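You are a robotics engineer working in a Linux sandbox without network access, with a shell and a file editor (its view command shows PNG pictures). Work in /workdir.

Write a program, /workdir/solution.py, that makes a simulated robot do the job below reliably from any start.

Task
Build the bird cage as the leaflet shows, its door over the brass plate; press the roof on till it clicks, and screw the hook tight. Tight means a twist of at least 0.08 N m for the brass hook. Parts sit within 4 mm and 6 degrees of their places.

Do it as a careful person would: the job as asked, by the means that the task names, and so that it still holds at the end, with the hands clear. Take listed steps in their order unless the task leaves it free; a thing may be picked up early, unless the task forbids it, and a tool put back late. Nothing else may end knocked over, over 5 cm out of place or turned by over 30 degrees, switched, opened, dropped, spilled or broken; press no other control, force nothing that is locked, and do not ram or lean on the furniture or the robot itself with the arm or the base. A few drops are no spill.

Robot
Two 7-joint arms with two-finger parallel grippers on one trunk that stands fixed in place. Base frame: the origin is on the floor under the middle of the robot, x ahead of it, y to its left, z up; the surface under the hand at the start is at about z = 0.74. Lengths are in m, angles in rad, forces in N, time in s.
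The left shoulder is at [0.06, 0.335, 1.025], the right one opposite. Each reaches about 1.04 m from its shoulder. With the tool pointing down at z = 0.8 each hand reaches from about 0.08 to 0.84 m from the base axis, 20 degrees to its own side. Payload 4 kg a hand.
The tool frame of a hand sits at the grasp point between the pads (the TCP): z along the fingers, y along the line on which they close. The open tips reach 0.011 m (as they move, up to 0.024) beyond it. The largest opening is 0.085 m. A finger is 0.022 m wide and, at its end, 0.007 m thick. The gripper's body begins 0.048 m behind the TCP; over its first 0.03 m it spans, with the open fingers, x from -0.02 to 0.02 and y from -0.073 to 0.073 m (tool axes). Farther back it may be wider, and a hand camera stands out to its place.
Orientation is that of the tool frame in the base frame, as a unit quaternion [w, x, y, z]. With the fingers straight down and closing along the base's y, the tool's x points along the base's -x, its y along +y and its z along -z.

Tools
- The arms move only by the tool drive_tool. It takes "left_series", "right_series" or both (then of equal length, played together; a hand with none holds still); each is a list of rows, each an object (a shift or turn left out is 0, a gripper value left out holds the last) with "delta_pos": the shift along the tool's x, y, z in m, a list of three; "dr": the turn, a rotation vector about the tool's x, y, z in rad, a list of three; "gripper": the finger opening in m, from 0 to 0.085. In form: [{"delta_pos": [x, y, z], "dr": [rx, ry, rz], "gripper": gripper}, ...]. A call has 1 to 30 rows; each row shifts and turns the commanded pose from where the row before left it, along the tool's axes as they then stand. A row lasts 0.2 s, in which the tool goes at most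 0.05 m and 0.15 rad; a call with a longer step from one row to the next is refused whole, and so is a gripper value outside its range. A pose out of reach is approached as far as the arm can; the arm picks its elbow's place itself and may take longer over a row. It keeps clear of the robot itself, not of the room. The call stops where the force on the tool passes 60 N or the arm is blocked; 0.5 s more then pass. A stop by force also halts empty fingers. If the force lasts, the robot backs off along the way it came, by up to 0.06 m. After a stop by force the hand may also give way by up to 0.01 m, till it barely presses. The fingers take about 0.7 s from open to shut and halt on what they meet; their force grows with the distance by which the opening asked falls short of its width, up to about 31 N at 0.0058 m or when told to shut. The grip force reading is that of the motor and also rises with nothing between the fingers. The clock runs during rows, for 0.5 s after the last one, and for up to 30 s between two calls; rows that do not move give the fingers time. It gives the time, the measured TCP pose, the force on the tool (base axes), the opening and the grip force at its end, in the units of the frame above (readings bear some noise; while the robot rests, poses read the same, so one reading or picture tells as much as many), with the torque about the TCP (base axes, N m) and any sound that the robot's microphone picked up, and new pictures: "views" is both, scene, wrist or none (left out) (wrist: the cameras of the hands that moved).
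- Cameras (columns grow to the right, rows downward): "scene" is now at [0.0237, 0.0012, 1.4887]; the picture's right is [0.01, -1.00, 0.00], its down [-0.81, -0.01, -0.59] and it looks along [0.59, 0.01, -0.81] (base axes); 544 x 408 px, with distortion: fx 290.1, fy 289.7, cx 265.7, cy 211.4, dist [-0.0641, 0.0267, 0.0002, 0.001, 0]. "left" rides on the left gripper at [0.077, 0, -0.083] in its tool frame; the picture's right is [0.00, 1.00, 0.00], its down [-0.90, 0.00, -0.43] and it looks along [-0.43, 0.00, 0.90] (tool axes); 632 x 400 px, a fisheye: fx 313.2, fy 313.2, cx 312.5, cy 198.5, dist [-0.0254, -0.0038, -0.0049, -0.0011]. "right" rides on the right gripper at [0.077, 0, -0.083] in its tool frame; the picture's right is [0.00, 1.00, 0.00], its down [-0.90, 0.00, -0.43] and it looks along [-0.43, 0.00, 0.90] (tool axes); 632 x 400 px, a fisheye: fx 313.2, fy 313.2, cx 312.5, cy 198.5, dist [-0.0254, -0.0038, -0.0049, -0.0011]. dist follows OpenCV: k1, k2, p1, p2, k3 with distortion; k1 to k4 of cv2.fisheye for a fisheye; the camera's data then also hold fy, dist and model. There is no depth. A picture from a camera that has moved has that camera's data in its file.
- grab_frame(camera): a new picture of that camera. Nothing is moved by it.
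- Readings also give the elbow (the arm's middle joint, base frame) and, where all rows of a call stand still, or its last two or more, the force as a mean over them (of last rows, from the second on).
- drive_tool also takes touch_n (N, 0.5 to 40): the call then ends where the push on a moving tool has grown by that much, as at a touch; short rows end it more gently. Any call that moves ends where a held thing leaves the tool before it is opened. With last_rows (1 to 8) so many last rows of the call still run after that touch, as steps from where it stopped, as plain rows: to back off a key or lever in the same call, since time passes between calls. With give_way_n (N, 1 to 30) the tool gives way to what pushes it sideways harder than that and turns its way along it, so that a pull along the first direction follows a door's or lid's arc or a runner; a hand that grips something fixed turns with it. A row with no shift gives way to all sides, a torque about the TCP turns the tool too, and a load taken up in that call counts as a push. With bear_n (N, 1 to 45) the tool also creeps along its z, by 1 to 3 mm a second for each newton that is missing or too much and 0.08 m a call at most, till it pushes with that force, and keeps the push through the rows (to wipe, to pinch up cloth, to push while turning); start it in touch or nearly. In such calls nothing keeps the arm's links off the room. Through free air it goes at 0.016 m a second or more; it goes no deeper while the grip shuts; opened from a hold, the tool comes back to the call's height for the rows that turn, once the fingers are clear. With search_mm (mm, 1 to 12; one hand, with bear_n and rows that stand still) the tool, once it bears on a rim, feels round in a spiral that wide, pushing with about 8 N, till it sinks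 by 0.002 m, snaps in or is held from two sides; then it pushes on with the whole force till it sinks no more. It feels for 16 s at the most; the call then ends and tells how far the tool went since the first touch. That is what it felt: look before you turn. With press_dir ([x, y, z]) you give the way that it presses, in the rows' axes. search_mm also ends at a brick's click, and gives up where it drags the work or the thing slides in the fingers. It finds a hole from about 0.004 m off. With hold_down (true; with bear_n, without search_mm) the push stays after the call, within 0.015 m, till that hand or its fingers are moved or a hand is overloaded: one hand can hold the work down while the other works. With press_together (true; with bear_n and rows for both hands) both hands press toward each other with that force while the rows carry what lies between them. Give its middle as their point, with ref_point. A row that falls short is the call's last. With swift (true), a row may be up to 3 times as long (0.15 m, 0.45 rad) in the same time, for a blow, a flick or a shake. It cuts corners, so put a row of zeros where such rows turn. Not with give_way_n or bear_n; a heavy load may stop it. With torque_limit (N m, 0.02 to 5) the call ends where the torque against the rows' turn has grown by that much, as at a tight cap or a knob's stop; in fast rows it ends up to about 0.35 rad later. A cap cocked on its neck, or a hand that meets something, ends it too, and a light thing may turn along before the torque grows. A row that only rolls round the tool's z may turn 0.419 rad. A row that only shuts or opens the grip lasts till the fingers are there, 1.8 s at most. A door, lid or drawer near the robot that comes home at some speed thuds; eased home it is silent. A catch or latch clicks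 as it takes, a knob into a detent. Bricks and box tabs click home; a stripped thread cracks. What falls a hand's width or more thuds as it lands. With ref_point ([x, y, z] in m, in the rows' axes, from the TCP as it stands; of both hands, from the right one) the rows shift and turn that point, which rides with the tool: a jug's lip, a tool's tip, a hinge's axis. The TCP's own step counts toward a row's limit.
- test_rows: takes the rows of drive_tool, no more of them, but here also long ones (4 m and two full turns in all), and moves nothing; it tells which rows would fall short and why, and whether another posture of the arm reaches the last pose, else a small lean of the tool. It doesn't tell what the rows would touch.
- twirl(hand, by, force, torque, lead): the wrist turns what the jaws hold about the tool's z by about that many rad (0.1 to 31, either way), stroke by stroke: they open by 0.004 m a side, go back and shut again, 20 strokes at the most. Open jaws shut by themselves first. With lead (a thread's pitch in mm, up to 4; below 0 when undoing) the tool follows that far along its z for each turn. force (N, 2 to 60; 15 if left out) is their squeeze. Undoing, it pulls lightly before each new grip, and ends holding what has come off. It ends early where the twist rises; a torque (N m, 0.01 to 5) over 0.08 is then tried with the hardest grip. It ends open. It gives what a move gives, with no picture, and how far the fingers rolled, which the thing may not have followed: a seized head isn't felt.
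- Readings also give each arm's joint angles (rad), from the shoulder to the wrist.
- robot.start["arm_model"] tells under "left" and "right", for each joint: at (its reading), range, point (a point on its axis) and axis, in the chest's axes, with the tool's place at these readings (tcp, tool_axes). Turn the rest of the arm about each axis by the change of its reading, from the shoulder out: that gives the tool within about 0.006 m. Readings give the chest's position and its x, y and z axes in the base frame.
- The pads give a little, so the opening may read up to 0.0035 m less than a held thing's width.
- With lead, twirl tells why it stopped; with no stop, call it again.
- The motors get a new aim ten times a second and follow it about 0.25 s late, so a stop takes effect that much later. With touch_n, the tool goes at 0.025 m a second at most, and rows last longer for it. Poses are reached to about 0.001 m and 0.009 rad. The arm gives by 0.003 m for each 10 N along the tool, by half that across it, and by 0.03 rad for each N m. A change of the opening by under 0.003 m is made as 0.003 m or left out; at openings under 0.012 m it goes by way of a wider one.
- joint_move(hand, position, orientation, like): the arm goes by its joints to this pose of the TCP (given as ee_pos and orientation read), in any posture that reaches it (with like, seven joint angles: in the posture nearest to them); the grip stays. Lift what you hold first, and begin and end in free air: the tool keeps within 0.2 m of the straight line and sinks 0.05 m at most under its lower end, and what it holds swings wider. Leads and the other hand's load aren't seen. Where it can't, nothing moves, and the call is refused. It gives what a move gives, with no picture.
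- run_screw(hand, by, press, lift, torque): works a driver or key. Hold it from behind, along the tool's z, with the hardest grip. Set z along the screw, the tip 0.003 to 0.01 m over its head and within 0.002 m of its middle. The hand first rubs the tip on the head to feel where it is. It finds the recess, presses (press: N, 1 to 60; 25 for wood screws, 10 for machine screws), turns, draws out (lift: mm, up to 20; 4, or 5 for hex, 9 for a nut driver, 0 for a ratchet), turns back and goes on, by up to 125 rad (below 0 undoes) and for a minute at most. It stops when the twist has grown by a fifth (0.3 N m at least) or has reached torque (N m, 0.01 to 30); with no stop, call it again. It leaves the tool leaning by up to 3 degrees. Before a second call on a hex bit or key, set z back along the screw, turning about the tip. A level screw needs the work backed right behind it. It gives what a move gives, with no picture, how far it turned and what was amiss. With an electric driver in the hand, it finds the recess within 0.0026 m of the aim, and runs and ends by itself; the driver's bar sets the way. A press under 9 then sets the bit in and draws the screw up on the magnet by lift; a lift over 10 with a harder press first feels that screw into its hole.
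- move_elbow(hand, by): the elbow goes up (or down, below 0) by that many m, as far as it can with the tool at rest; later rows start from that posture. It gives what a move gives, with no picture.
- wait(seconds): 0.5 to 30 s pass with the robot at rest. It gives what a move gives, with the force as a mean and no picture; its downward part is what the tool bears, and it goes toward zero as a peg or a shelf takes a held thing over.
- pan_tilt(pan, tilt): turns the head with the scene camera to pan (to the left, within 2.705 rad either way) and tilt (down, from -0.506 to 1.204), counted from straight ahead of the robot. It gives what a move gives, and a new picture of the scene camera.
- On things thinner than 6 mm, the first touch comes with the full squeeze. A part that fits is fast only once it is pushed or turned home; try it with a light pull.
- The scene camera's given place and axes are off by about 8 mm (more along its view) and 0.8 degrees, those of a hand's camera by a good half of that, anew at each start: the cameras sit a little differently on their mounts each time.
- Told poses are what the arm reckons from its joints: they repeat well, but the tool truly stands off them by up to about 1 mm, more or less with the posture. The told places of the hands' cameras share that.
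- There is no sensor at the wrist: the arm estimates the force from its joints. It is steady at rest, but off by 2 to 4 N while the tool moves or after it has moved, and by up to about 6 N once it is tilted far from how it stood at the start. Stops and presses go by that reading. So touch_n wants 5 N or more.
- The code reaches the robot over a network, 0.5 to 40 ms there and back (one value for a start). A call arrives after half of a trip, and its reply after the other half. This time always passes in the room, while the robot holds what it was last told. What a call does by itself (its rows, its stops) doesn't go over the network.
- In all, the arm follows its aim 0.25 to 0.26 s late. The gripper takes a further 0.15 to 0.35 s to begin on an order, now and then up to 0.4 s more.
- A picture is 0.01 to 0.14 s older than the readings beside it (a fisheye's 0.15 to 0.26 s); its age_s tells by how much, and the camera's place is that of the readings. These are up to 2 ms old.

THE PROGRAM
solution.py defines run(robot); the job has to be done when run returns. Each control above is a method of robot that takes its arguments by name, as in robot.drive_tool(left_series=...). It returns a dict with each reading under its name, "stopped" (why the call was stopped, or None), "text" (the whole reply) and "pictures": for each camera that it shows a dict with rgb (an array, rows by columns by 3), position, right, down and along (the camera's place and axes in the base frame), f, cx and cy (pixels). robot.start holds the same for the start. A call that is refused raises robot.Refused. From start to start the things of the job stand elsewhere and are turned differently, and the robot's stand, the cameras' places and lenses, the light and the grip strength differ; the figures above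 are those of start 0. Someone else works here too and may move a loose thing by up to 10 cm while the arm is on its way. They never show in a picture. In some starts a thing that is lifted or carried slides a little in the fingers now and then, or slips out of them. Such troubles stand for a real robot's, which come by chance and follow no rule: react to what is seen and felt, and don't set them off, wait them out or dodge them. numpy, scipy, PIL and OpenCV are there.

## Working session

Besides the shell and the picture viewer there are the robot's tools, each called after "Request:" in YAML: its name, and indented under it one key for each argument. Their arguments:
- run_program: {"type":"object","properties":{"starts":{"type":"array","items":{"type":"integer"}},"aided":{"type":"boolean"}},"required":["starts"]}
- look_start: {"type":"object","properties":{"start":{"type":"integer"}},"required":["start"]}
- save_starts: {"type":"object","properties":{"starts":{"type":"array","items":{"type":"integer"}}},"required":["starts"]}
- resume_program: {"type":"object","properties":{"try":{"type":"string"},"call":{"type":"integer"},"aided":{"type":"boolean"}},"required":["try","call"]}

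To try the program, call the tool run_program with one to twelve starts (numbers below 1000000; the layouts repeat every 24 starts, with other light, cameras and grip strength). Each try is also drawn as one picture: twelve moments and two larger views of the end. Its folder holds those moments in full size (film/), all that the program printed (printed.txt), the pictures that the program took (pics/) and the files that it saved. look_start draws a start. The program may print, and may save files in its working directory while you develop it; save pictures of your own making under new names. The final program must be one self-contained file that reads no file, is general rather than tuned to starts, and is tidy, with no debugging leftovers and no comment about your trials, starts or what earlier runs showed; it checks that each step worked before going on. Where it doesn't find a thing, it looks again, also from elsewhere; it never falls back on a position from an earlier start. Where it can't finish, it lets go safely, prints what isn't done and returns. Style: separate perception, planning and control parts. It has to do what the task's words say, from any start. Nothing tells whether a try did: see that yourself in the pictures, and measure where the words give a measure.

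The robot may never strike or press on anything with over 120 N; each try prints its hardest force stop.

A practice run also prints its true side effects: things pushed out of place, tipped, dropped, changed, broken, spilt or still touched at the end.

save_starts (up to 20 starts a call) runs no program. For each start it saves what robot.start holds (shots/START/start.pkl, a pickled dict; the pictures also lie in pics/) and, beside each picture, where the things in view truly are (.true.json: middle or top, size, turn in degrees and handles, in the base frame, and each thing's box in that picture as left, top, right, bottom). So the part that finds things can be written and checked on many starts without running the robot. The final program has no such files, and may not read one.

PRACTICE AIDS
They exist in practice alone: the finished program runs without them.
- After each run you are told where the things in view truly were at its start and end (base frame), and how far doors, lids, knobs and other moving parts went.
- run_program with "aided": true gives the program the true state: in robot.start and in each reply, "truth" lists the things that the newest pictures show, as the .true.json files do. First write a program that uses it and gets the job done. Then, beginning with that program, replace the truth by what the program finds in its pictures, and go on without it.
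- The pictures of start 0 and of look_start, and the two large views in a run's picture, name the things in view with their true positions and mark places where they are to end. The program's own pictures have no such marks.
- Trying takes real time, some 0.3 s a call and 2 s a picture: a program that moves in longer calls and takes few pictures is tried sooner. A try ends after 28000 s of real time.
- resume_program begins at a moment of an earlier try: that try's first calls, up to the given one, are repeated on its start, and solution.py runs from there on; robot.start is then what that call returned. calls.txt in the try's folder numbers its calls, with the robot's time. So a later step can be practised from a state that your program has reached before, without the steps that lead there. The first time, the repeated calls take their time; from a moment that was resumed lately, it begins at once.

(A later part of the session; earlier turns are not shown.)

```bash
cd /workdir; wc -l src/*; cat src/00_head.py src/10_models.py
```

```text
   93 src/00_head.py
  267 src/10_models.py
  318 src/20_vision.py
   92 src/25_search.py
  170 src/30_scene.py
   95 src/40_reach.py
  256 src/50_plans.py
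  149 src/60_arm.py
  146 src/70_crew.py
  211 src/75_handling.py
  146 src/80_job.py
 1943 total
"""Builds the bird cage in the leaflet's order with two arms.

The file has four parts:
  models      the measured shapes of the kit's parts, the hand and the room
  perception  finds parts in the pictures and fits their poses to the edges seen
  planning    arm postures, grips and the place to which the grille rack is drawn
  control     arm moves, and the assembly steps with their checks

Poses are 4 x 4 matrices in the base frame, in metres. Shapes are written in millimetres.
"""
import contextlib
import itertools
import math
import re
from collections import namedtuple
from functools import cached_property, lru_cache

import cv2
import numpy as np
from numpy.linalg import inv as inverse
from scipy.ndimage import gaussian_filter1d
from scipy.spatial.transform import Rotation

MM = 0.001
DEG = math.pi / 180
TABLE_Z = 0.74
UP = np.array([0.0, 0.0, 1.0])


def shift(x=0.0, y=0.0, z=0.0):
    pose = np.eye(4)
    pose[:3, 3] = x, y, z
    return pose


def turn(axis, degrees):
    i, j = {"x": (1, 2), "y": (2, 0), "z": (0, 1)}[axis]
    pose = np.eye(4)
    pose[i, i] = pose[j, j] = math.cos(degrees * DEG)
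    pose[j, i] = math.sin(degrees * DEG)
    pose[i, j] = -pose[j, i]
    return pose


def twist(six):
    """The pose of a shift and a rotation vector."""
    pose = shift(*six[:3])
    pose[:3, :3] = Rotation.from_rotvec(six[3:]).as_matrix()
    return pose


def untwist(pose):
    return np.r_[pose[:3, 3], Rotation.from_matrix(pose[:3, :3]).as_rotvec()]


def apply(pose, points):
    return np.asarray(points) @ pose[:3, :3].T + pose[:3, 3]


def unit(vectors):
    return vectors / (np.linalg.norm(vectors, axis=-1, keepdims=True) + 1e-12)


def raised(pose, height):
    return shift(z=height) @ pose


def yaw_of(pose):
    return math.atan2(pose[1, 0], pose[0, 0]) / DEG


def tilt_of(pose):
    return math.acos(min(1.0, pose[2, 2])) / DEG


def upright(x, y, z, yaw):
    return shift(x, y, z) @ turn("z", yaw)


def levelled(pose):
    return upright(*pose[:3, 3], yaw_of(pose))


def gap(a, b):
    """Distance (m) and angle (degrees) between two poses."""
    six = untwist(inverse(a) @ b)
    return np.linalg.norm(six[:3]), np.linalg.norm(six[3:]) / DEG


def blend(a, b, share):
    return a @ twist(untwist(inverse(a) @ b) * share)


# ======================================================================================
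# Models
# ======================================================================================

# Colour of each material against the table's grey: log brightness, log(R/B), log(G/R),
# then the spread of each.
MATERIALS = {
    "table": (0.0, 0.02, 0.0, 0.6, 0.14, 0.08),
    "wood": (-0.25, 0.73, -0.38, 0.7, 0.26, 0.12),
    "bamboo": (0.2, 0.62, -0.22, 0.6, 0.20, 0.08),
    "pine": (0.0, 0.44, -0.19, 0.6, 0.16, 0.08),
    "brass": (0.25, 1.05, -0.26, 0.6, 0.32, 0.10),
    "green": (-0.25, -0.19, 0.36, 0.7, 0.16, 0.16),
    "china": (0.8, 0.05, -0.03, 0.22, 0.16, 0.09),
    "blue": (0.0, -0.4, 0.08, 0.7, 0.4, 0.15),
    "rubber": (-0.6, 0.05, -0.02, 0.6, 0.2, 0.12),
    "steel": (0.25, 0.0, 0.0, 0.6, 0.2, 0.12),
    "hollow": (-0.4, 0.1, -0.03, 0.9, 0.5, 0.25),
    "unknown": (0.0, 0.0, 0.0, 3.0, 3.0, 3.0),
    "hand": (0.0, 0.0, 0.0, 3.0, 3.0, 3.0),
}
MATERIAL = {name: index for index, name in enumerate(MATERIALS)}
COLOURS = np.array(list(MATERIALS.values()), np.float32)

Solid = namedtuple("Solid", "pose half round material traced bore", defaults=[0.0])


def box(material, x, y, z, traced=True):
    spans = np.array([x, y, z], float) * MM
    return Solid(shift(*spans.mean(1)), abs(spans[:, 1] - spans[:, 0]) / 2, False, material, traced)


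def rod(material, start, end, diameter, traced=True):
    start, end = np.array(start, float) * MM, np.array(end, float) * MM
    pose = shift(*(start + end) / 2)
    pose[:3, :3] = Rotation.align_vectors([end - start], [UP])[0].as_matrix()
    half = np.array([diameter * MM, diameter * MM, np.linalg.norm(end - start)]) / 2
    return Solid(pose, half, True, material, traced)


def disc(material, diameter, z, at=(0, 0), traced=True):
    return rod(material, (*at, z[0]), (*at, z[1]), diameter, traced)


def tube(material, diameter, bore, z, traced=True):
    return disc(material, diameter, z, traced=traced)._replace(bore=bore * MM / 2)


def wire(material, points, diameter):
    return [rod(material, a, b, diameter) for a, b in zip(points, points[1:])]


def copies(solids, yaws):
    return [s._replace(pose=turn("z", yaw) @ s.pose) for yaw in yaws for s in solids]


def both(span):
    return [span, (-span[1], -span[0])]


class Shape:
    """A rigid thing made of boxes and cylinders, with points along its edges."""

    def __init__(self, solids, spacing=4.0):
        self.solids, self.spacing = solids, spacing
        self.axes = np.array([s.pose[:3, :3] for s in solids])
        self.centres = np.array([s.pose[:3, 3] for s in solids])
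        self.halves = np.array([s.half for s in solids])
        self.round = np.array([s.round for s in solids])
        self.bores = np.array([s.bore for s in solids])
        self.materials = np.array([MATERIAL[s.material] for s in solids])
        extent = np.einsum("mij,mj->mi", abs(self.axes), self.halves)
        self.low, self.high = (self.centres - extent).min(0), (self.centres + extent).max(0)

    @cached_property
    def creases(self):
        return [edge for solid in self.solids if solid.traced for edge in self._creases(solid)]

    @cached_property
    def cloud(self):
        """Points all over the shape, for judging clearances."""
        points = [edge[0] for solid in self.solids for edge in self._creases(solid)]
        points += [s.pose[:3, 3] + np.outer(self._along(s.half[2]), s.pose[:3, 2]) for s in self.solids if s.round]
        points = np.vstack(points)
        return points[np.unique(np.floor(points / (6 * MM)), axis=0, return_index=True)[1]]

    def _along(self, half):
        count = int(2 * half / (self.spacing * MM))
        return ((np.arange(count) + 0.5) * 2 / max(count, 1) - 1) * max(half - MM, 0)

    def _creases(self, solid):
        axes = solid.pose[:3, :3]
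        if solid.round:
            for radius, end in itertools.product((solid.half[0], solid.bore), (-1, 1)):
                if radius > 4 * MM:
                    count = int(2 * math.pi * radius / (self.spacing * MM)) + 4
                    angle = np.arange(count) * 2 * math.pi / count
                    out = np.c_[np.cos(angle), np.sin(angle), np.zeros(count)]
                    yield apply(solid.pose, out * radius + end * solid.half[2] * UP), np.cross(UP, out) @ axes.T
            return
        for i in range(3):
            steps = self._along(solid.half[i])
            for signs in itertools.product((-1, 1), repeat=2):
                points = np.tile((signs[:i] + (0,) + signs[i:]) * solid.half, (len(steps), 1))
                points[:, i] = steps
                yield apply(solid.pose, points), np.tile(axes[:, i], (len(steps), 1))

    def distance(self, points, limit=0.03):
        """The distance to the nearest of the points, up to a limit; below 0 inside."""
        points = points[((points > self.low - limit) & (points < self.high + limit)).all(1)]
        local = abs((points - self.centres[:, None]) @ self.axes)
        local[self.round, :, 0] = np.hypot(local[self.round, :, 0], local[self.round, :, 1])
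        local[self.round, :, 1] = -1
        excess = local - self.halves[:, None]
        distances = np.linalg.norm(np.maximum(excess, 0), axis=2) + np.minimum(excess.max(2), 0)
        return distances.min(initial=limit)

    def edges(self, eye):
        """Edge points and their directions, with the outlines of cylinders seen from eye."""
        edges = list(self.creases)
        for solid in self.solids:
            if solid.round and solid.traced:
                axis, centre, radius = solid.pose[:3, 2], solid.pose[:3, 3], solid.half[0]
                across = np.cross(axis, centre - eye)
                sine = radius / max(np.linalg.norm(across), radius)
                side = unit(across) * radius * math.sqrt(1 - sine ** 2)
                line = centre + np.cross(axis, unit(across)) * radius * sine + np.outer(self._along(solid.half[2]), axis)
                edges += [(line + sign * side, np.tile(axis, (len(line), 1))) for sign in (-1, 1)]
        return np.vstack([e[0] for e in edges]), np.vstack([e[1] for e in edges])

    def cast(self, eye, rays):
        """Depth, solid index and face normal of each ray's first hit."""
        start = np.einsum("mji,mj->mi", self.axes, eye - self.centres)[:, None]
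        way = rays @ self.axes + 1e-12
        half = self.halves[:, None]
        near = (-np.sign(way) * half - start) / way
        far = (np.sign(way) * half - start) / way
        curved = self.round
        a = (way[curved, :, :2] ** 2).sum(2)
        b = (way[curved, :, :2] * start[curved, :, :2]).sum(2)
        c = (start[curved, :, :2] ** 2).sum(2)
        outer, inner = (np.sqrt(np.maximum(b * b - a * (c - radii[curved, None] ** 2), 0))
                        for radii in (self.halves[:, 0], self.bores))
        in_bore = abs(a * np.maximum(near[curved, :, 2], (-b - outer) / a) + b) < inner
        near[curved, :, :2] = (np.where(in_bore, inner - b, -b - outer) / a)[..., None]
        far[curved, :, :2] = ((outer - b) / a)[..., None]
        entry = near.max(2)
        entry[(entry >= far.min(2)) | (entry <= 0)] = np.inf
        first, each = entry.argmin(0), np.arange(len(rays))
        return entry[first, each], first, self.axes[first, :, near[first, each].argmax(1)]


GROOVE = 95.2 * MM      # from the cage's middle to the plane of a grille
SILL = 30 * MM          # the grilles stand this high in the frame
RECESS = 18 * MM        # and the floor pan this high
POST_TOP = 178.3 * MM
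PIN_TOP = 188 * MM
PIN = 97.6              # mm from the middle to a pin or eyelet, along each axis
QUARTERS = (0, 90, 180, 270)

FRAME = Shape(
    [box("wood", (-107.2, 107.2), (-107.2, 107.2), (0, 10)),
     box("wood", (-80, 80), (-80, 80), (10, 18), traced=False),
     box("brass", (-106.8, -100.3), (-30, 30), (15, 28.5))]
    + copies([box("wood", (71.9, 106.2), (-106.2, 71.9), (10, 28)),
              box("wood", (91.4, 104.1), (91.4, 104.1), (28, 178.4)),
              box("wood", (86.4, 91.4), (98.9, 104.1), (28, 178.4)),
              box("wood", (98.9, 104.1), (86.4, 91.4), (28, 178.4)),
              box("wood", (86.4, 91.5), (86.4, 91.5), (28, 178.4)),
              disc("brass", 6.3, (178.4, 188), (PIN, PIN))], QUARTERS), spacing=6)

PLATE = np.linspace((-103.5, -27, 28.5), (-103.5, 27, 28.5), 13) * MM      # along the top of the brass plate

PAN = Shape([box("green", (-67, 67), (-67, 67), (0, 3), traced=False)]
            + copies([box("green", (67.6, 70.3), (-63.3, 63.3), (2, 20.3), traced=False),
                      rod("green", (68.9, -63.3, 1.7), (68.9, 63.3, 1.7), 3)]
                     + wire("green", [(69, -63.3, 20.3), (69, 63.3, 20.3), (63.3, 69, 20.3)], 3), QUARTERS), spacing=5)

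GRILLE_TOP = 148 * MM
BARS = np.arange(-6, 7) * 12.5


def grille(extras, opening=0):
    """x runs along a grille, y through it and z up from its foot."""
    rails = [box("bamboo", (-90, 90), (-3, 3), (136, 148)),
             box("bamboo", (-81, 81), (-3, 3), (78, 84.5)),
             box("bamboo", (-81, 81), (-3, 3), (0, 10))]
    stiles = [box("bamboo", x, (-3, 3), (0, 136)) for x in both((81, 90))]
    bars = [rod("bamboo", (x, 0, 85 if abs(x) < opening else 10), (x, 0, 136), 3, traced=False)
            for x in BARS]
    return Shape(rails + stiles + bars + extras, spacing=5)


RING = np.array([43.5, 24.5, 82])       # middle of a cup ring on the back grille
RING_ANGLES = np.linspace(0, 2 * math.pi, 17)

SIDE_GRILLE = grille([box("wood", (-11, 11), (3, 17), (64, 68))]
                     + [box("wood", x, (3, 17), (68, 82)) for x in both((7.5, 11))])
BACK_GRILLE = grille([part for side in (-1, 1) for part in wire(
    "brass", [RING * (side, 1, 1) + (18 * math.cos(a), 18 * math.sin(a), 0) for a in RING_ANGLES], 3)])
FRONT_GRILLE = grille([box("wood", (-34, 34), (-12.8, -3), (12, 15))]
                      + [box("wood", x, (-12.8, 2.8), (15, 69)) for x in both((30.5, 34.2))]
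                      + [box("wood", x, (-12.8, -9.8), (15, 69)) for x in both((25.3, 30.5))], opening=28)

SHELF = 18 * MM         # top of each holder's base plate
SLOTS = np.array([-83.5, -35, 20, 75]) * MM
RACK = Shape([box("pine", (-100, 100), (-100, 100), (0, 18))]
             + [box("pine", x, (slot / MM + y[0], slot / MM + y[1]), (18, 50), traced=False)
                for slot in SLOTS for x in both((75, 92)) for y in both((3.5, 7.5))], spacing=6)

PERCH = Shape([rod("wood", (-90, 0, 0), (90, 0, 0), 12)])
PERCH_HOLDER = Shape([box("pine", (-80, 80), (-22, 22), (0, 18))]
                     + [box("pine", x, y, (18, 34), traced=False) for x in both((55, 66)) for y in both((6.5, 10))])

CUP = Shape([tube("china", 30, 23.6, (0, 15.8)), disc("hollow", 23.6, (1, 3.3)), tube("hollow", 30.6, 23.7, (15.8, 16)),
             tube("china", 37, 30.6, (13, 31))], spacing=3)

DOOR = Shape([box("wood", (-29, 29), (-2.5, 2.5), (62.5, 72)), box("wood", (-22.2, 22.2), (-2.5, 2.5), (0, 8)),
              box("brass", (-6.8, 6.8), (-19.2, -2.5), (59.5, 71))]
             + [box("wood", x, (-2.5, 2.5), (0, 62.5)) for x in both((22.2, 29))]
             + [rod("bamboo", (x, 0, 8), (x, 0, 62.5), 3, traced=False) for x in (-11, 0, 11)], spacing=3)
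DOOR_HOLDER = Shape([box("pine", (-64.8, 64.8), (-29.8, 29.8), (0, 17.5))]
                    + [box("pine", (-53.2, 3.2), y, (17.5, 42)) for y in both((4, 7))])

COLLAR = Shape([disc("brass", 26, (0, 13))], spacing=2)
HOOK = Shape(COLLAR.solids
             + wire("brass", [(0, 0, 13), (0, 0, 26)]
                    + [(16.1 * math.cos(a * DEG), 0, 44.5 + 16.1 * math.sin(a * DEG)) for a in range(-60, 211, 30)], 5),
             spacing=3)

HUB_TOP, STUD_TOP = 52 * MM, 63 * MM    # over the roof's underside
THREAD, THREAD_PITCH = 5.5 * MM, 1 * MM
ROOF = Shape([disc("wood", 39.5, (31.5, 36.5)), disc("wood", 27.6, (36.5, 52)), disc("brass", 5.8, (52, 63))]
             + copies([box("wood", (89.2, 103.7), (-90, 90), (0, 10)),
                       disc("brass", 20.5, (0, 10.2), (PIN, PIN)),
                       disc("hollow", 8.3, (9, 10.25), (PIN, PIN))]
                      + [rod("bamboo", (17, y / 5, 31), (92, y, 11), 3, traced=False) for y in np.arange(-6, 7) * 14.5],
                      QUARTERS))

TABLE = Shape([box("table", (430, 1120), (-600, 550), (700, 740), traced=False)])


def fingertip(opening):
    """How far the fingertips reach beyond the TCP at this opening."""
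    return 0.0108 + math.sqrt(0.0575 ** 2 - (opening / 2 - 0.0057) ** 2) - 0.044


@lru_cache(maxsize=None)
def hand_shape(opening):
    """The gripper, its camera and the wrist, in the tool frame."""
    inner, tip = opening / 2 / MM, fingertip(opening) / MM
    hull = [box("hand", (-20, 20), (-42, 42), (-90, -48)), disc("hand", 78, (-310, -88)),
            box("hand", (-58, -36), (-15, 15), (-118, -78)), box("hand", (36, 100), (-15, 15), (-120, -78)),
            box("hand", (35, 78), (-47, 47), (-167, -133))]
    pads = []
    for side in (-1, 1):
        knuckle = (0, side * (54 + inner / 4), -59 - 0.6 * inner)
        pads += [box("rubber", (-11, 11), (side * inner, side * (inner + 1.5)), (tip - 37.5, tip))]
        hull += [box("steel", (-11, 11), (side * (inner + 1.5), side * (inner + 7)), (tip - 37.5, tip))]
        hull += [box("hand", (-10, 10), (side * (inner + 7), side * (inner + 13.5)), (tip - 37, tip - 4)),
                 box("hand", (-14, 14), (side * (inner + 1), side * (inner + 29)), (tip - 51, tip - 37)),
                 rod("hand", (0, side * (inner + 24), tip - 43), knuckle, 16),
                 rod("hand", (0, side * 31, -80), np.add(knuckle, (0, side * 8, 0)), 20)]
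        hull += [rod("hand", (x, side * (inner + 8), tip - 41), (x, side * 14, -72), 14) for x in (-13, 13)]
    return Shape(pads + [solid._replace(traced=False) for solid in hull], spacing=2)
```

```bash
cd /workdir; cat src/20_vision.py
```

```text
# ======================================================================================
# Perception: pictures, and the fitting of shapes to their edges
# ======================================================================================

# The hand camera as told, in the tool frame.
MOUNT = shift(0.0772, 0, -0.0832) @ turn("y", -25.45) @ turn("z", 90)


def spread(*mm_and_degrees):
    """How far a pose may be off, along and about its own x, y and z; 0 holds it fixed."""
    return np.array(mm_and_degrees, float) * [MM, MM, MM, DEG, DEG, DEG]


ARM_ERROR = spread(0.7, 0.7, 0.7, 0.12, 0.12, 0.12)
MOUNT_ERROR = spread(3.5, 3.5, 6.5, 0.4, 0.4, 0.4)
NOWHERE = shift(z=-20)      # the pose of what has not been found: out of every sight and way


class Thing:
    """A shape at a pose."""

    def __init__(self, name, shape, pose=NOWHERE):
        self.name, self.shape, self.pose = name, shape, pose


class Group(Thing):
    """Things that are fitted as one body, about a pose of its own."""

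    def __init__(self, members, pose):
        self.members = {member: inverse(pose) @ member.pose for member in members}
        solids = [solid._replace(pose=place @ solid.pose)
                  for member, place in self.members.items() for solid in member.shape.solids]
        super().__init__(members[0].name, Shape(solids, members[0].shape.spacing), pose)

    def commit(self):
        for member, place in self.members.items():
            member.pose = self.pose @ place


class Camera:
    """What is learnt about one camera: its mounting error and its colour cast."""

    def __init__(self, name):
        self.name = name
        self.pose = np.eye(4)
        self.grey = None


class Picture:
    """One picture. Its pose is the error of the arm that carried the camera."""

    def __init__(self, data, camera, opening=None):
        self.data, self.camera = data, camera
        self.rgb = data["rgb"].astype(np.float32)
        u, _, vt = np.linalg.svd(np.array([data["right"], data["down"], data["along"]]).T)
        self.told = shift(*data["position"])
        self.told[:3, :3] = u @ vt
        self.pose = np.eye(4)
        self.pads = None if opening is None else hand_shape(round(opening, 4))
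        self.grey = None

    @property
    def carrier(self):
        return self.told @ self.pose

    @property
    def tool(self):
        return self.carrier @ inverse(MOUNT)

    @property
    def view(self):
        return self.carrier @ self.camera.pose

    def project(self, points):
        """Pixel positions of points, and which of them lie in the picture."""
        x, y, z = np.moveaxis(apply(inverse(self.view), points), -1, 0)
        data, k = self.data, self.data["dist"]
        radius = np.hypot(x, y) + 1e-12
        angle = np.arctan2(radius, z)
        if data["model"] == "fisheye":
            a2 = np.minimum(angle, 1.2) ** 2
            scale = angle * (1 + a2 * (k[0] + a2 * (k[1] + a2 * (k[2] + a2 * k[3])))) / radius
            u, v = x * scale, y * scale
        else:
            a, b = x / np.maximum(z, 1e-3), y / np.maximum(z, 1e-3)
            r2 = a * a + b * b
            scale = 1 + r2 * (k[0] + r2 * (k[1] + r2 * k[4]))
            u = a * scale + 2 * k[2] * a * b + k[3] * (r2 + 2 * a * a)
            v = b * scale + 2 * k[3] * a * b + k[2] * (r2 + 2 * b * b)
        pixels = np.stack([data["f"] * u + data["cx"], data["fy"] * v + data["cy"]], -1)
        height, width = self.rgb.shape[:2]
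        inside = (angle < 1.02) & (pixels > 3).all(-1) & (pixels < (width - 4, height - 4)).all(-1)
        return pixels, inside

    def sample(self, pixels):
        pixels = np.clip(pixels, -10, 2000).astype(np.float32)
        return cv2.remap(self.rgb, pixels, None, cv2.INTER_CUBIC, borderMode=cv2.BORDER_REPLICATE)

    def tones(self, colours):
        """Colours in the terms of MATERIALS."""
        if self.grey is None:
            self.grey = self._table_grey()
        return raw_tones(colours) - self.grey

    def _table_grey(self):
        x, y = np.meshgrid(np.arange(0.44, 1.0, 0.006), np.arange(-0.58, 0.54, 0.006))
        pixels, inside = self.project(np.dstack([x, y, np.full_like(x, TABLE_Z)]))
        tones = raw_tones(self.sample(pixels))[inside]
        grey = np.array([4.4, -0.15, 0.08], np.float32) if self.camera.grey is None else self.camera.grey
        for width in (0.3, 0.2, 0.12, 0.1):
            alike = abs(tones[:, 1:] - grey[1:]).max(1) < width
            if alike.sum() > 300:
                grey = np.median(tones[alike], 0)
        self.camera.grey = grey
        return grey


def raw_tones(colours):
    r, g, b = np.moveaxis(np.log(np.maximum(colours, 0) + 6), -1, 0)
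    return np.stack([0.3 * r + 0.55 * g + 0.15 * b, r - b, g - r], -1)


def likeness(tones, colours):
    """0 to 1: how well tones agree with rows of COLOURS. In shadow, colours say less."""
    off = (tones - colours[..., :3]) / colours[..., 3:]
    shade = np.maximum(-off[..., 0], 0)
    return np.exp(-0.5 * ((off[..., 0] + 0.6 * shade) ** 2 + (off[..., 1:] ** 2).sum(-1) / (1 + 0.7 * shade ** 2)))


def first_hits(things, eye, rays):
    """Depth, material and face normal of what each ray meets first."""
    depth = np.full(len(rays), 10.0)
    material = np.full(len(rays), MATERIAL["unknown"])
    normal = np.zeros((len(rays), 3))
    for thing in things:
        shape = thing.shape
        start, ways = apply(inverse(thing.pose), eye), rays @ thing.pose[:3, :3] + 1e-12
        a, b = (shape.low - start) / ways, (shape.high - start) / ways
        entry = np.maximum(np.minimum(a, b).max(1), 0)
        near = np.flatnonzero((entry < np.maximum(a, b).min(1)) & (entry < depth))
        if len(near):
            distance, solid, face = shape.cast(start, ways[near])
            hit = distance < depth[near]
            depth[near[hit]] = distance[hit]
            material[near[hit]] = shape.materials[solid[hit]]
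            normal[near[hit]] = face[hit] @ thing.pose[:3, :3].T
    return depth, material, normal


class Trace:
    """The edges of one thing that one picture should show, and the evidence across each."""
    STEP = 0.5
    SHAPE_ERROR = 0.6 * MM

    def __init__(self, picture, thing, scenery, reach):
        self.picture, self.thing = picture, thing
        self._select(scenery)
        if len(self.points):
            self._scan(reach)

    def _select(self, scenery):
        picture, pose = self.picture, self.thing.pose
        eye = picture.view[:3, 3]
        local, tangent = self.thing.shape.edges(apply(inverse(pose), eye))
        points, tangent = apply(pose, local), tangent @ pose[:3, :3].T
        across = np.cross(unit(points - eye), tangent)
        keep = picture.project(points)[1] & (np.linalg.norm(across, axis=1) > 0.25)
        local, points, tangent, across = local[keep], points[keep], tangent[keep], unit(across[keep])
        distance = np.linalg.norm(points - eye, axis=1)
        steps = np.array([-1.8, -0.03, 0.03, 1.8])[:, None, None] / picture.data["f"]
        rays = unit(unit(points - eye) + steps * across).reshape(-1, 3)
        depth, material, normal = (a.reshape(4, len(points), *a.shape[1:]) for a in first_hits(scenery, eye, rays))

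        def same_face(i, j):
            return (material[i] == material[j]) & (np.linalg.norm(abs(normal[i]) - abs(normal[j]), axis=1) < 0.3)

        keep = abs(depth[1:3].min(0) - distance) < 1.5 * MM
        keep &= same_face(0, 1) & same_face(2, 3) & ~same_face(1, 2)
        keep &= (material != MATERIAL["hand"]).all(0) & (depth.min(0) > distance - 12 * MM)
        self.points, self.sides = local[keep], material[1:3, keep]
        self.tangent, self.across = tangent[keep], across[keep]
        self.grain = np.clip(self.SHAPE_ERROR * picture.data["f"] / distance[keep], 1, 2)      # pixels

    def _scan(self, reach):
        picture, points = self.picture, apply(self.thing.pose, self.points)
        self.pixels = picture.project(points)[0]
        along = unit(picture.project(points + 1e-4 * self.tangent)[0] - self.pixels)
        self.normal = along[:, ::-1] * (1, -1)
        side = picture.project(points + 1e-4 * self.across)[0] - self.pixels
        self.normal *= np.sign((self.normal * side).sum(1))[:, None]
        offsets = np.arange(-reach - 2, reach + 2.01, self.STEP)
        lines = self.pixels[:, None] + offsets[:, None] * self.normal[:, None]
        colours = np.mean([picture.sample(lines + k * along[:, None]) for k in (-2, -1, 0, 1, 2)], 0)
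        self.offsets = offsets[4:-4]
        slope = np.linalg.norm(colours[:, 2:] - colours[:, :-2], axis=2)
        before, slope, after = slope[:, 2:-4], slope[:, 3:-3], slope[:, 4:-2]
        peak = (slope >= before) & (slope > after)
        self.places = self.offsets + self.STEP * peak * (after - before) / (2 * (2 * slope - before - after) + 1e-6)
        tones = picture.tones(colours)
        plausible = [0.12 + likeness(tones[:, part], COLOURS[materials][:, None]) ** 0.5
                     for part, materials in zip((slice(1, -7), slice(7, -1)), self.sides)]
        contrast = (slope / (0.14 * colours[:, 4:-4].mean(2) + 6)) ** 2
        self.evidence = peak * contrast / (1 + contrast) * plausible[0] * plausible[1]

    def linearise(self):
        """Where each edge lies across its scan line now, and how that changes as it moves."""
        points = apply(self.thing.pose, self.points)
        moved = points + 1e-5 * np.vstack([np.zeros(3), np.eye(3)])[:, None]
        offsets = ((self.picture.project(moved)[0] - self.pixels) * self.normal).sum(2)
        return points, offsets[0], (offsets[1:] - offsets[0]).T / 1e-5


class Fit:
    """Adjusts the poses of things, cameras and pictures till the shapes' edges meet those seen.

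    free maps each of them to its spread; targets are the things whose edges are used.
    """
    NOISE = 1.0     # pixels; more than one edge point's error, as neighbours err alike

    def __init__(self, pictures, targets, scenery, free, fingers=False):
        self.pictures, self.targets, self.free, self.fingers = pictures, targets, free, fingers
        self.scenery = [thing for thing in scenery if thing not in targets] + targets
        self.prior = {item: item.pose for item in free}
        self.scale = np.concatenate(list(free.values()))
        self.state = np.zeros(len(self.scale))
        self.traces, self.found = [], []
        self.information = np.eye(len(self.scale))

    def _set(self, state):
        self.state = state
        for item, six in zip(self.free, (state * self.scale).reshape(-1, 6)):
            item.pose = self.prior[item] @ twist(six)

    def _trace(self, reach):
        self.traces = []
        for picture in self.pictures:
            hand = [] if picture.pads is None else [Thing("pads", picture.pads, picture.tool)]
            for thing in self.targets + (hand if self.fingers else []):
                trace = Trace(picture, thing, self.scenery + hand, reach)
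                if len(trace.points):
                    self.traces.append(trace)

    def _linearise(self):
        offsets, rows = [], []
        for trace in self.traces:
            picture, riding = trace.picture, trace.thing not in self.targets
            if riding:
                trace.thing.pose = picture.tool
            points, offset, gradient = trace.linearise()
            movers = {trace.thing: (trace.thing.pose, 1), picture.camera: (picture.view, -1)}
            if not riding:
                movers[picture] = (picture.carrier, -1)
            block = np.zeros((len(points), len(self.free), 6))
            for index, item in enumerate(self.free):
                if item in movers:
                    pose, sign = movers[item]
                    axes = (pose @ inverse(item.pose) @ self.prior[item])[:3, :3]
                    block[:, index] = sign * np.c_[gradient @ axes, np.cross(points - pose[:3, 3], gradient) @ axes]
            offsets.append(offset)
            rows.append(block.reshape(len(points), -1) * self.scale)
        return np.concatenate(offsets), np.vstack(rows)

    def search(self, reach=14):
        """Draws many poses from the spreads and narrows down on those with most evidence."""
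        self._trace(reach)
        if not self.traces:
            return self
        offsets, rows = self._linearise()
        evidence = np.vstack([trace.evidence for trace in self.traces])
        some = slice(None, None, len(rows) // 400 + 1)
        offsets, rows, evidence = offsets[some], rows[some], evidence[some]
        chance = np.random.default_rng(0)
        draws = self.state + 1.2 * chance.standard_normal((3000, len(self.state))) * (self.scale > 0)
        draws[0] = self.state
        for blur in (reach / 5, reach / 7, reach / 10, 1.0, 0.7):
            smooth = gaussian_filter1d(evidence, blur / Trace.STEP, axis=1, mode="constant")
            smooth = np.log(0.15 + smooth * 2.5 * blur / Trace.STEP)
            smooth = np.pad(smooth - smooth.mean(1, keepdims=True), ((0, 0), (1, 1)))
            bins = np.rint((offsets + (draws - self.state) @ rows.T + reach) / Trace.STEP).astype(int) + 1
            score = smooth[np.arange(len(rows)), np.clip(bins, 0, smooth.shape[1] - 1)].sum(1)
            best = draws[np.argsort(2 * (draws ** 2).sum(1) - score)[:40]]
            steps = best[chance.integers(40, size=1500)] - best[chance.integers(40, size=1500)]
            draws = np.vstack([best, best[chance.integers(40, size=1500)] + steps * chance.random((1500, 1))])
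        self._set(best[0])
        return self

    def refine(self, widths=(2.0, 1.5, 1.0)):
        """Least squares on the nearest good edges, taken from ever narrower bands."""
        for band in (widths, (0.8, 0.7, 0.6)):
            self._trace(math.ceil(4 * band[0]))
            if not self.traces:
                break
            evidence = np.vstack([trace.evidence for trace in self.traces])
            places = np.vstack([trace.places for trace in self.traces])
            grain = np.concatenate([trace.grain for trace in self.traces])
            for width in np.repeat(band, 2):
                offsets, rows = self._linearise()
                misses = places - offsets[:, None]
                weights = evidence * np.exp(-0.5 * (misses / (width * grain[:, None])) ** 2)
                best = np.arange(len(rows)), weights.argmax(1)
                miss, weight = misses[best], weights[best] / self.NOISE ** 2
                self.information = rows.T @ (rows * weight[:, None]) + np.eye(len(self.state))
                self._set(self.state + np.linalg.solve(self.information, rows.T @ (weight * miss) - self.state))
            hits = (abs(miss) < grain) & (evidence[best] > 0.2)
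            self.found = np.split(hits, np.cumsum([len(trace.points) for trace in self.traces])[:-1])
        return self

    def support(self, thing, picture=None):
        """The share of a thing's edges against other materials that was found where it should be."""
        hits = [found[trace.sides[0] != trace.sides[1]] for trace, found in zip(self.traces, self.found)
                if trace.thing is thing and picture in (None, trace.picture)]
        hits = np.concatenate(hits + [np.zeros(5, bool)])
        return hits.mean()

    def best_support(self, thing):
        return max(self.support(thing, picture) for picture in self.pictures)
```

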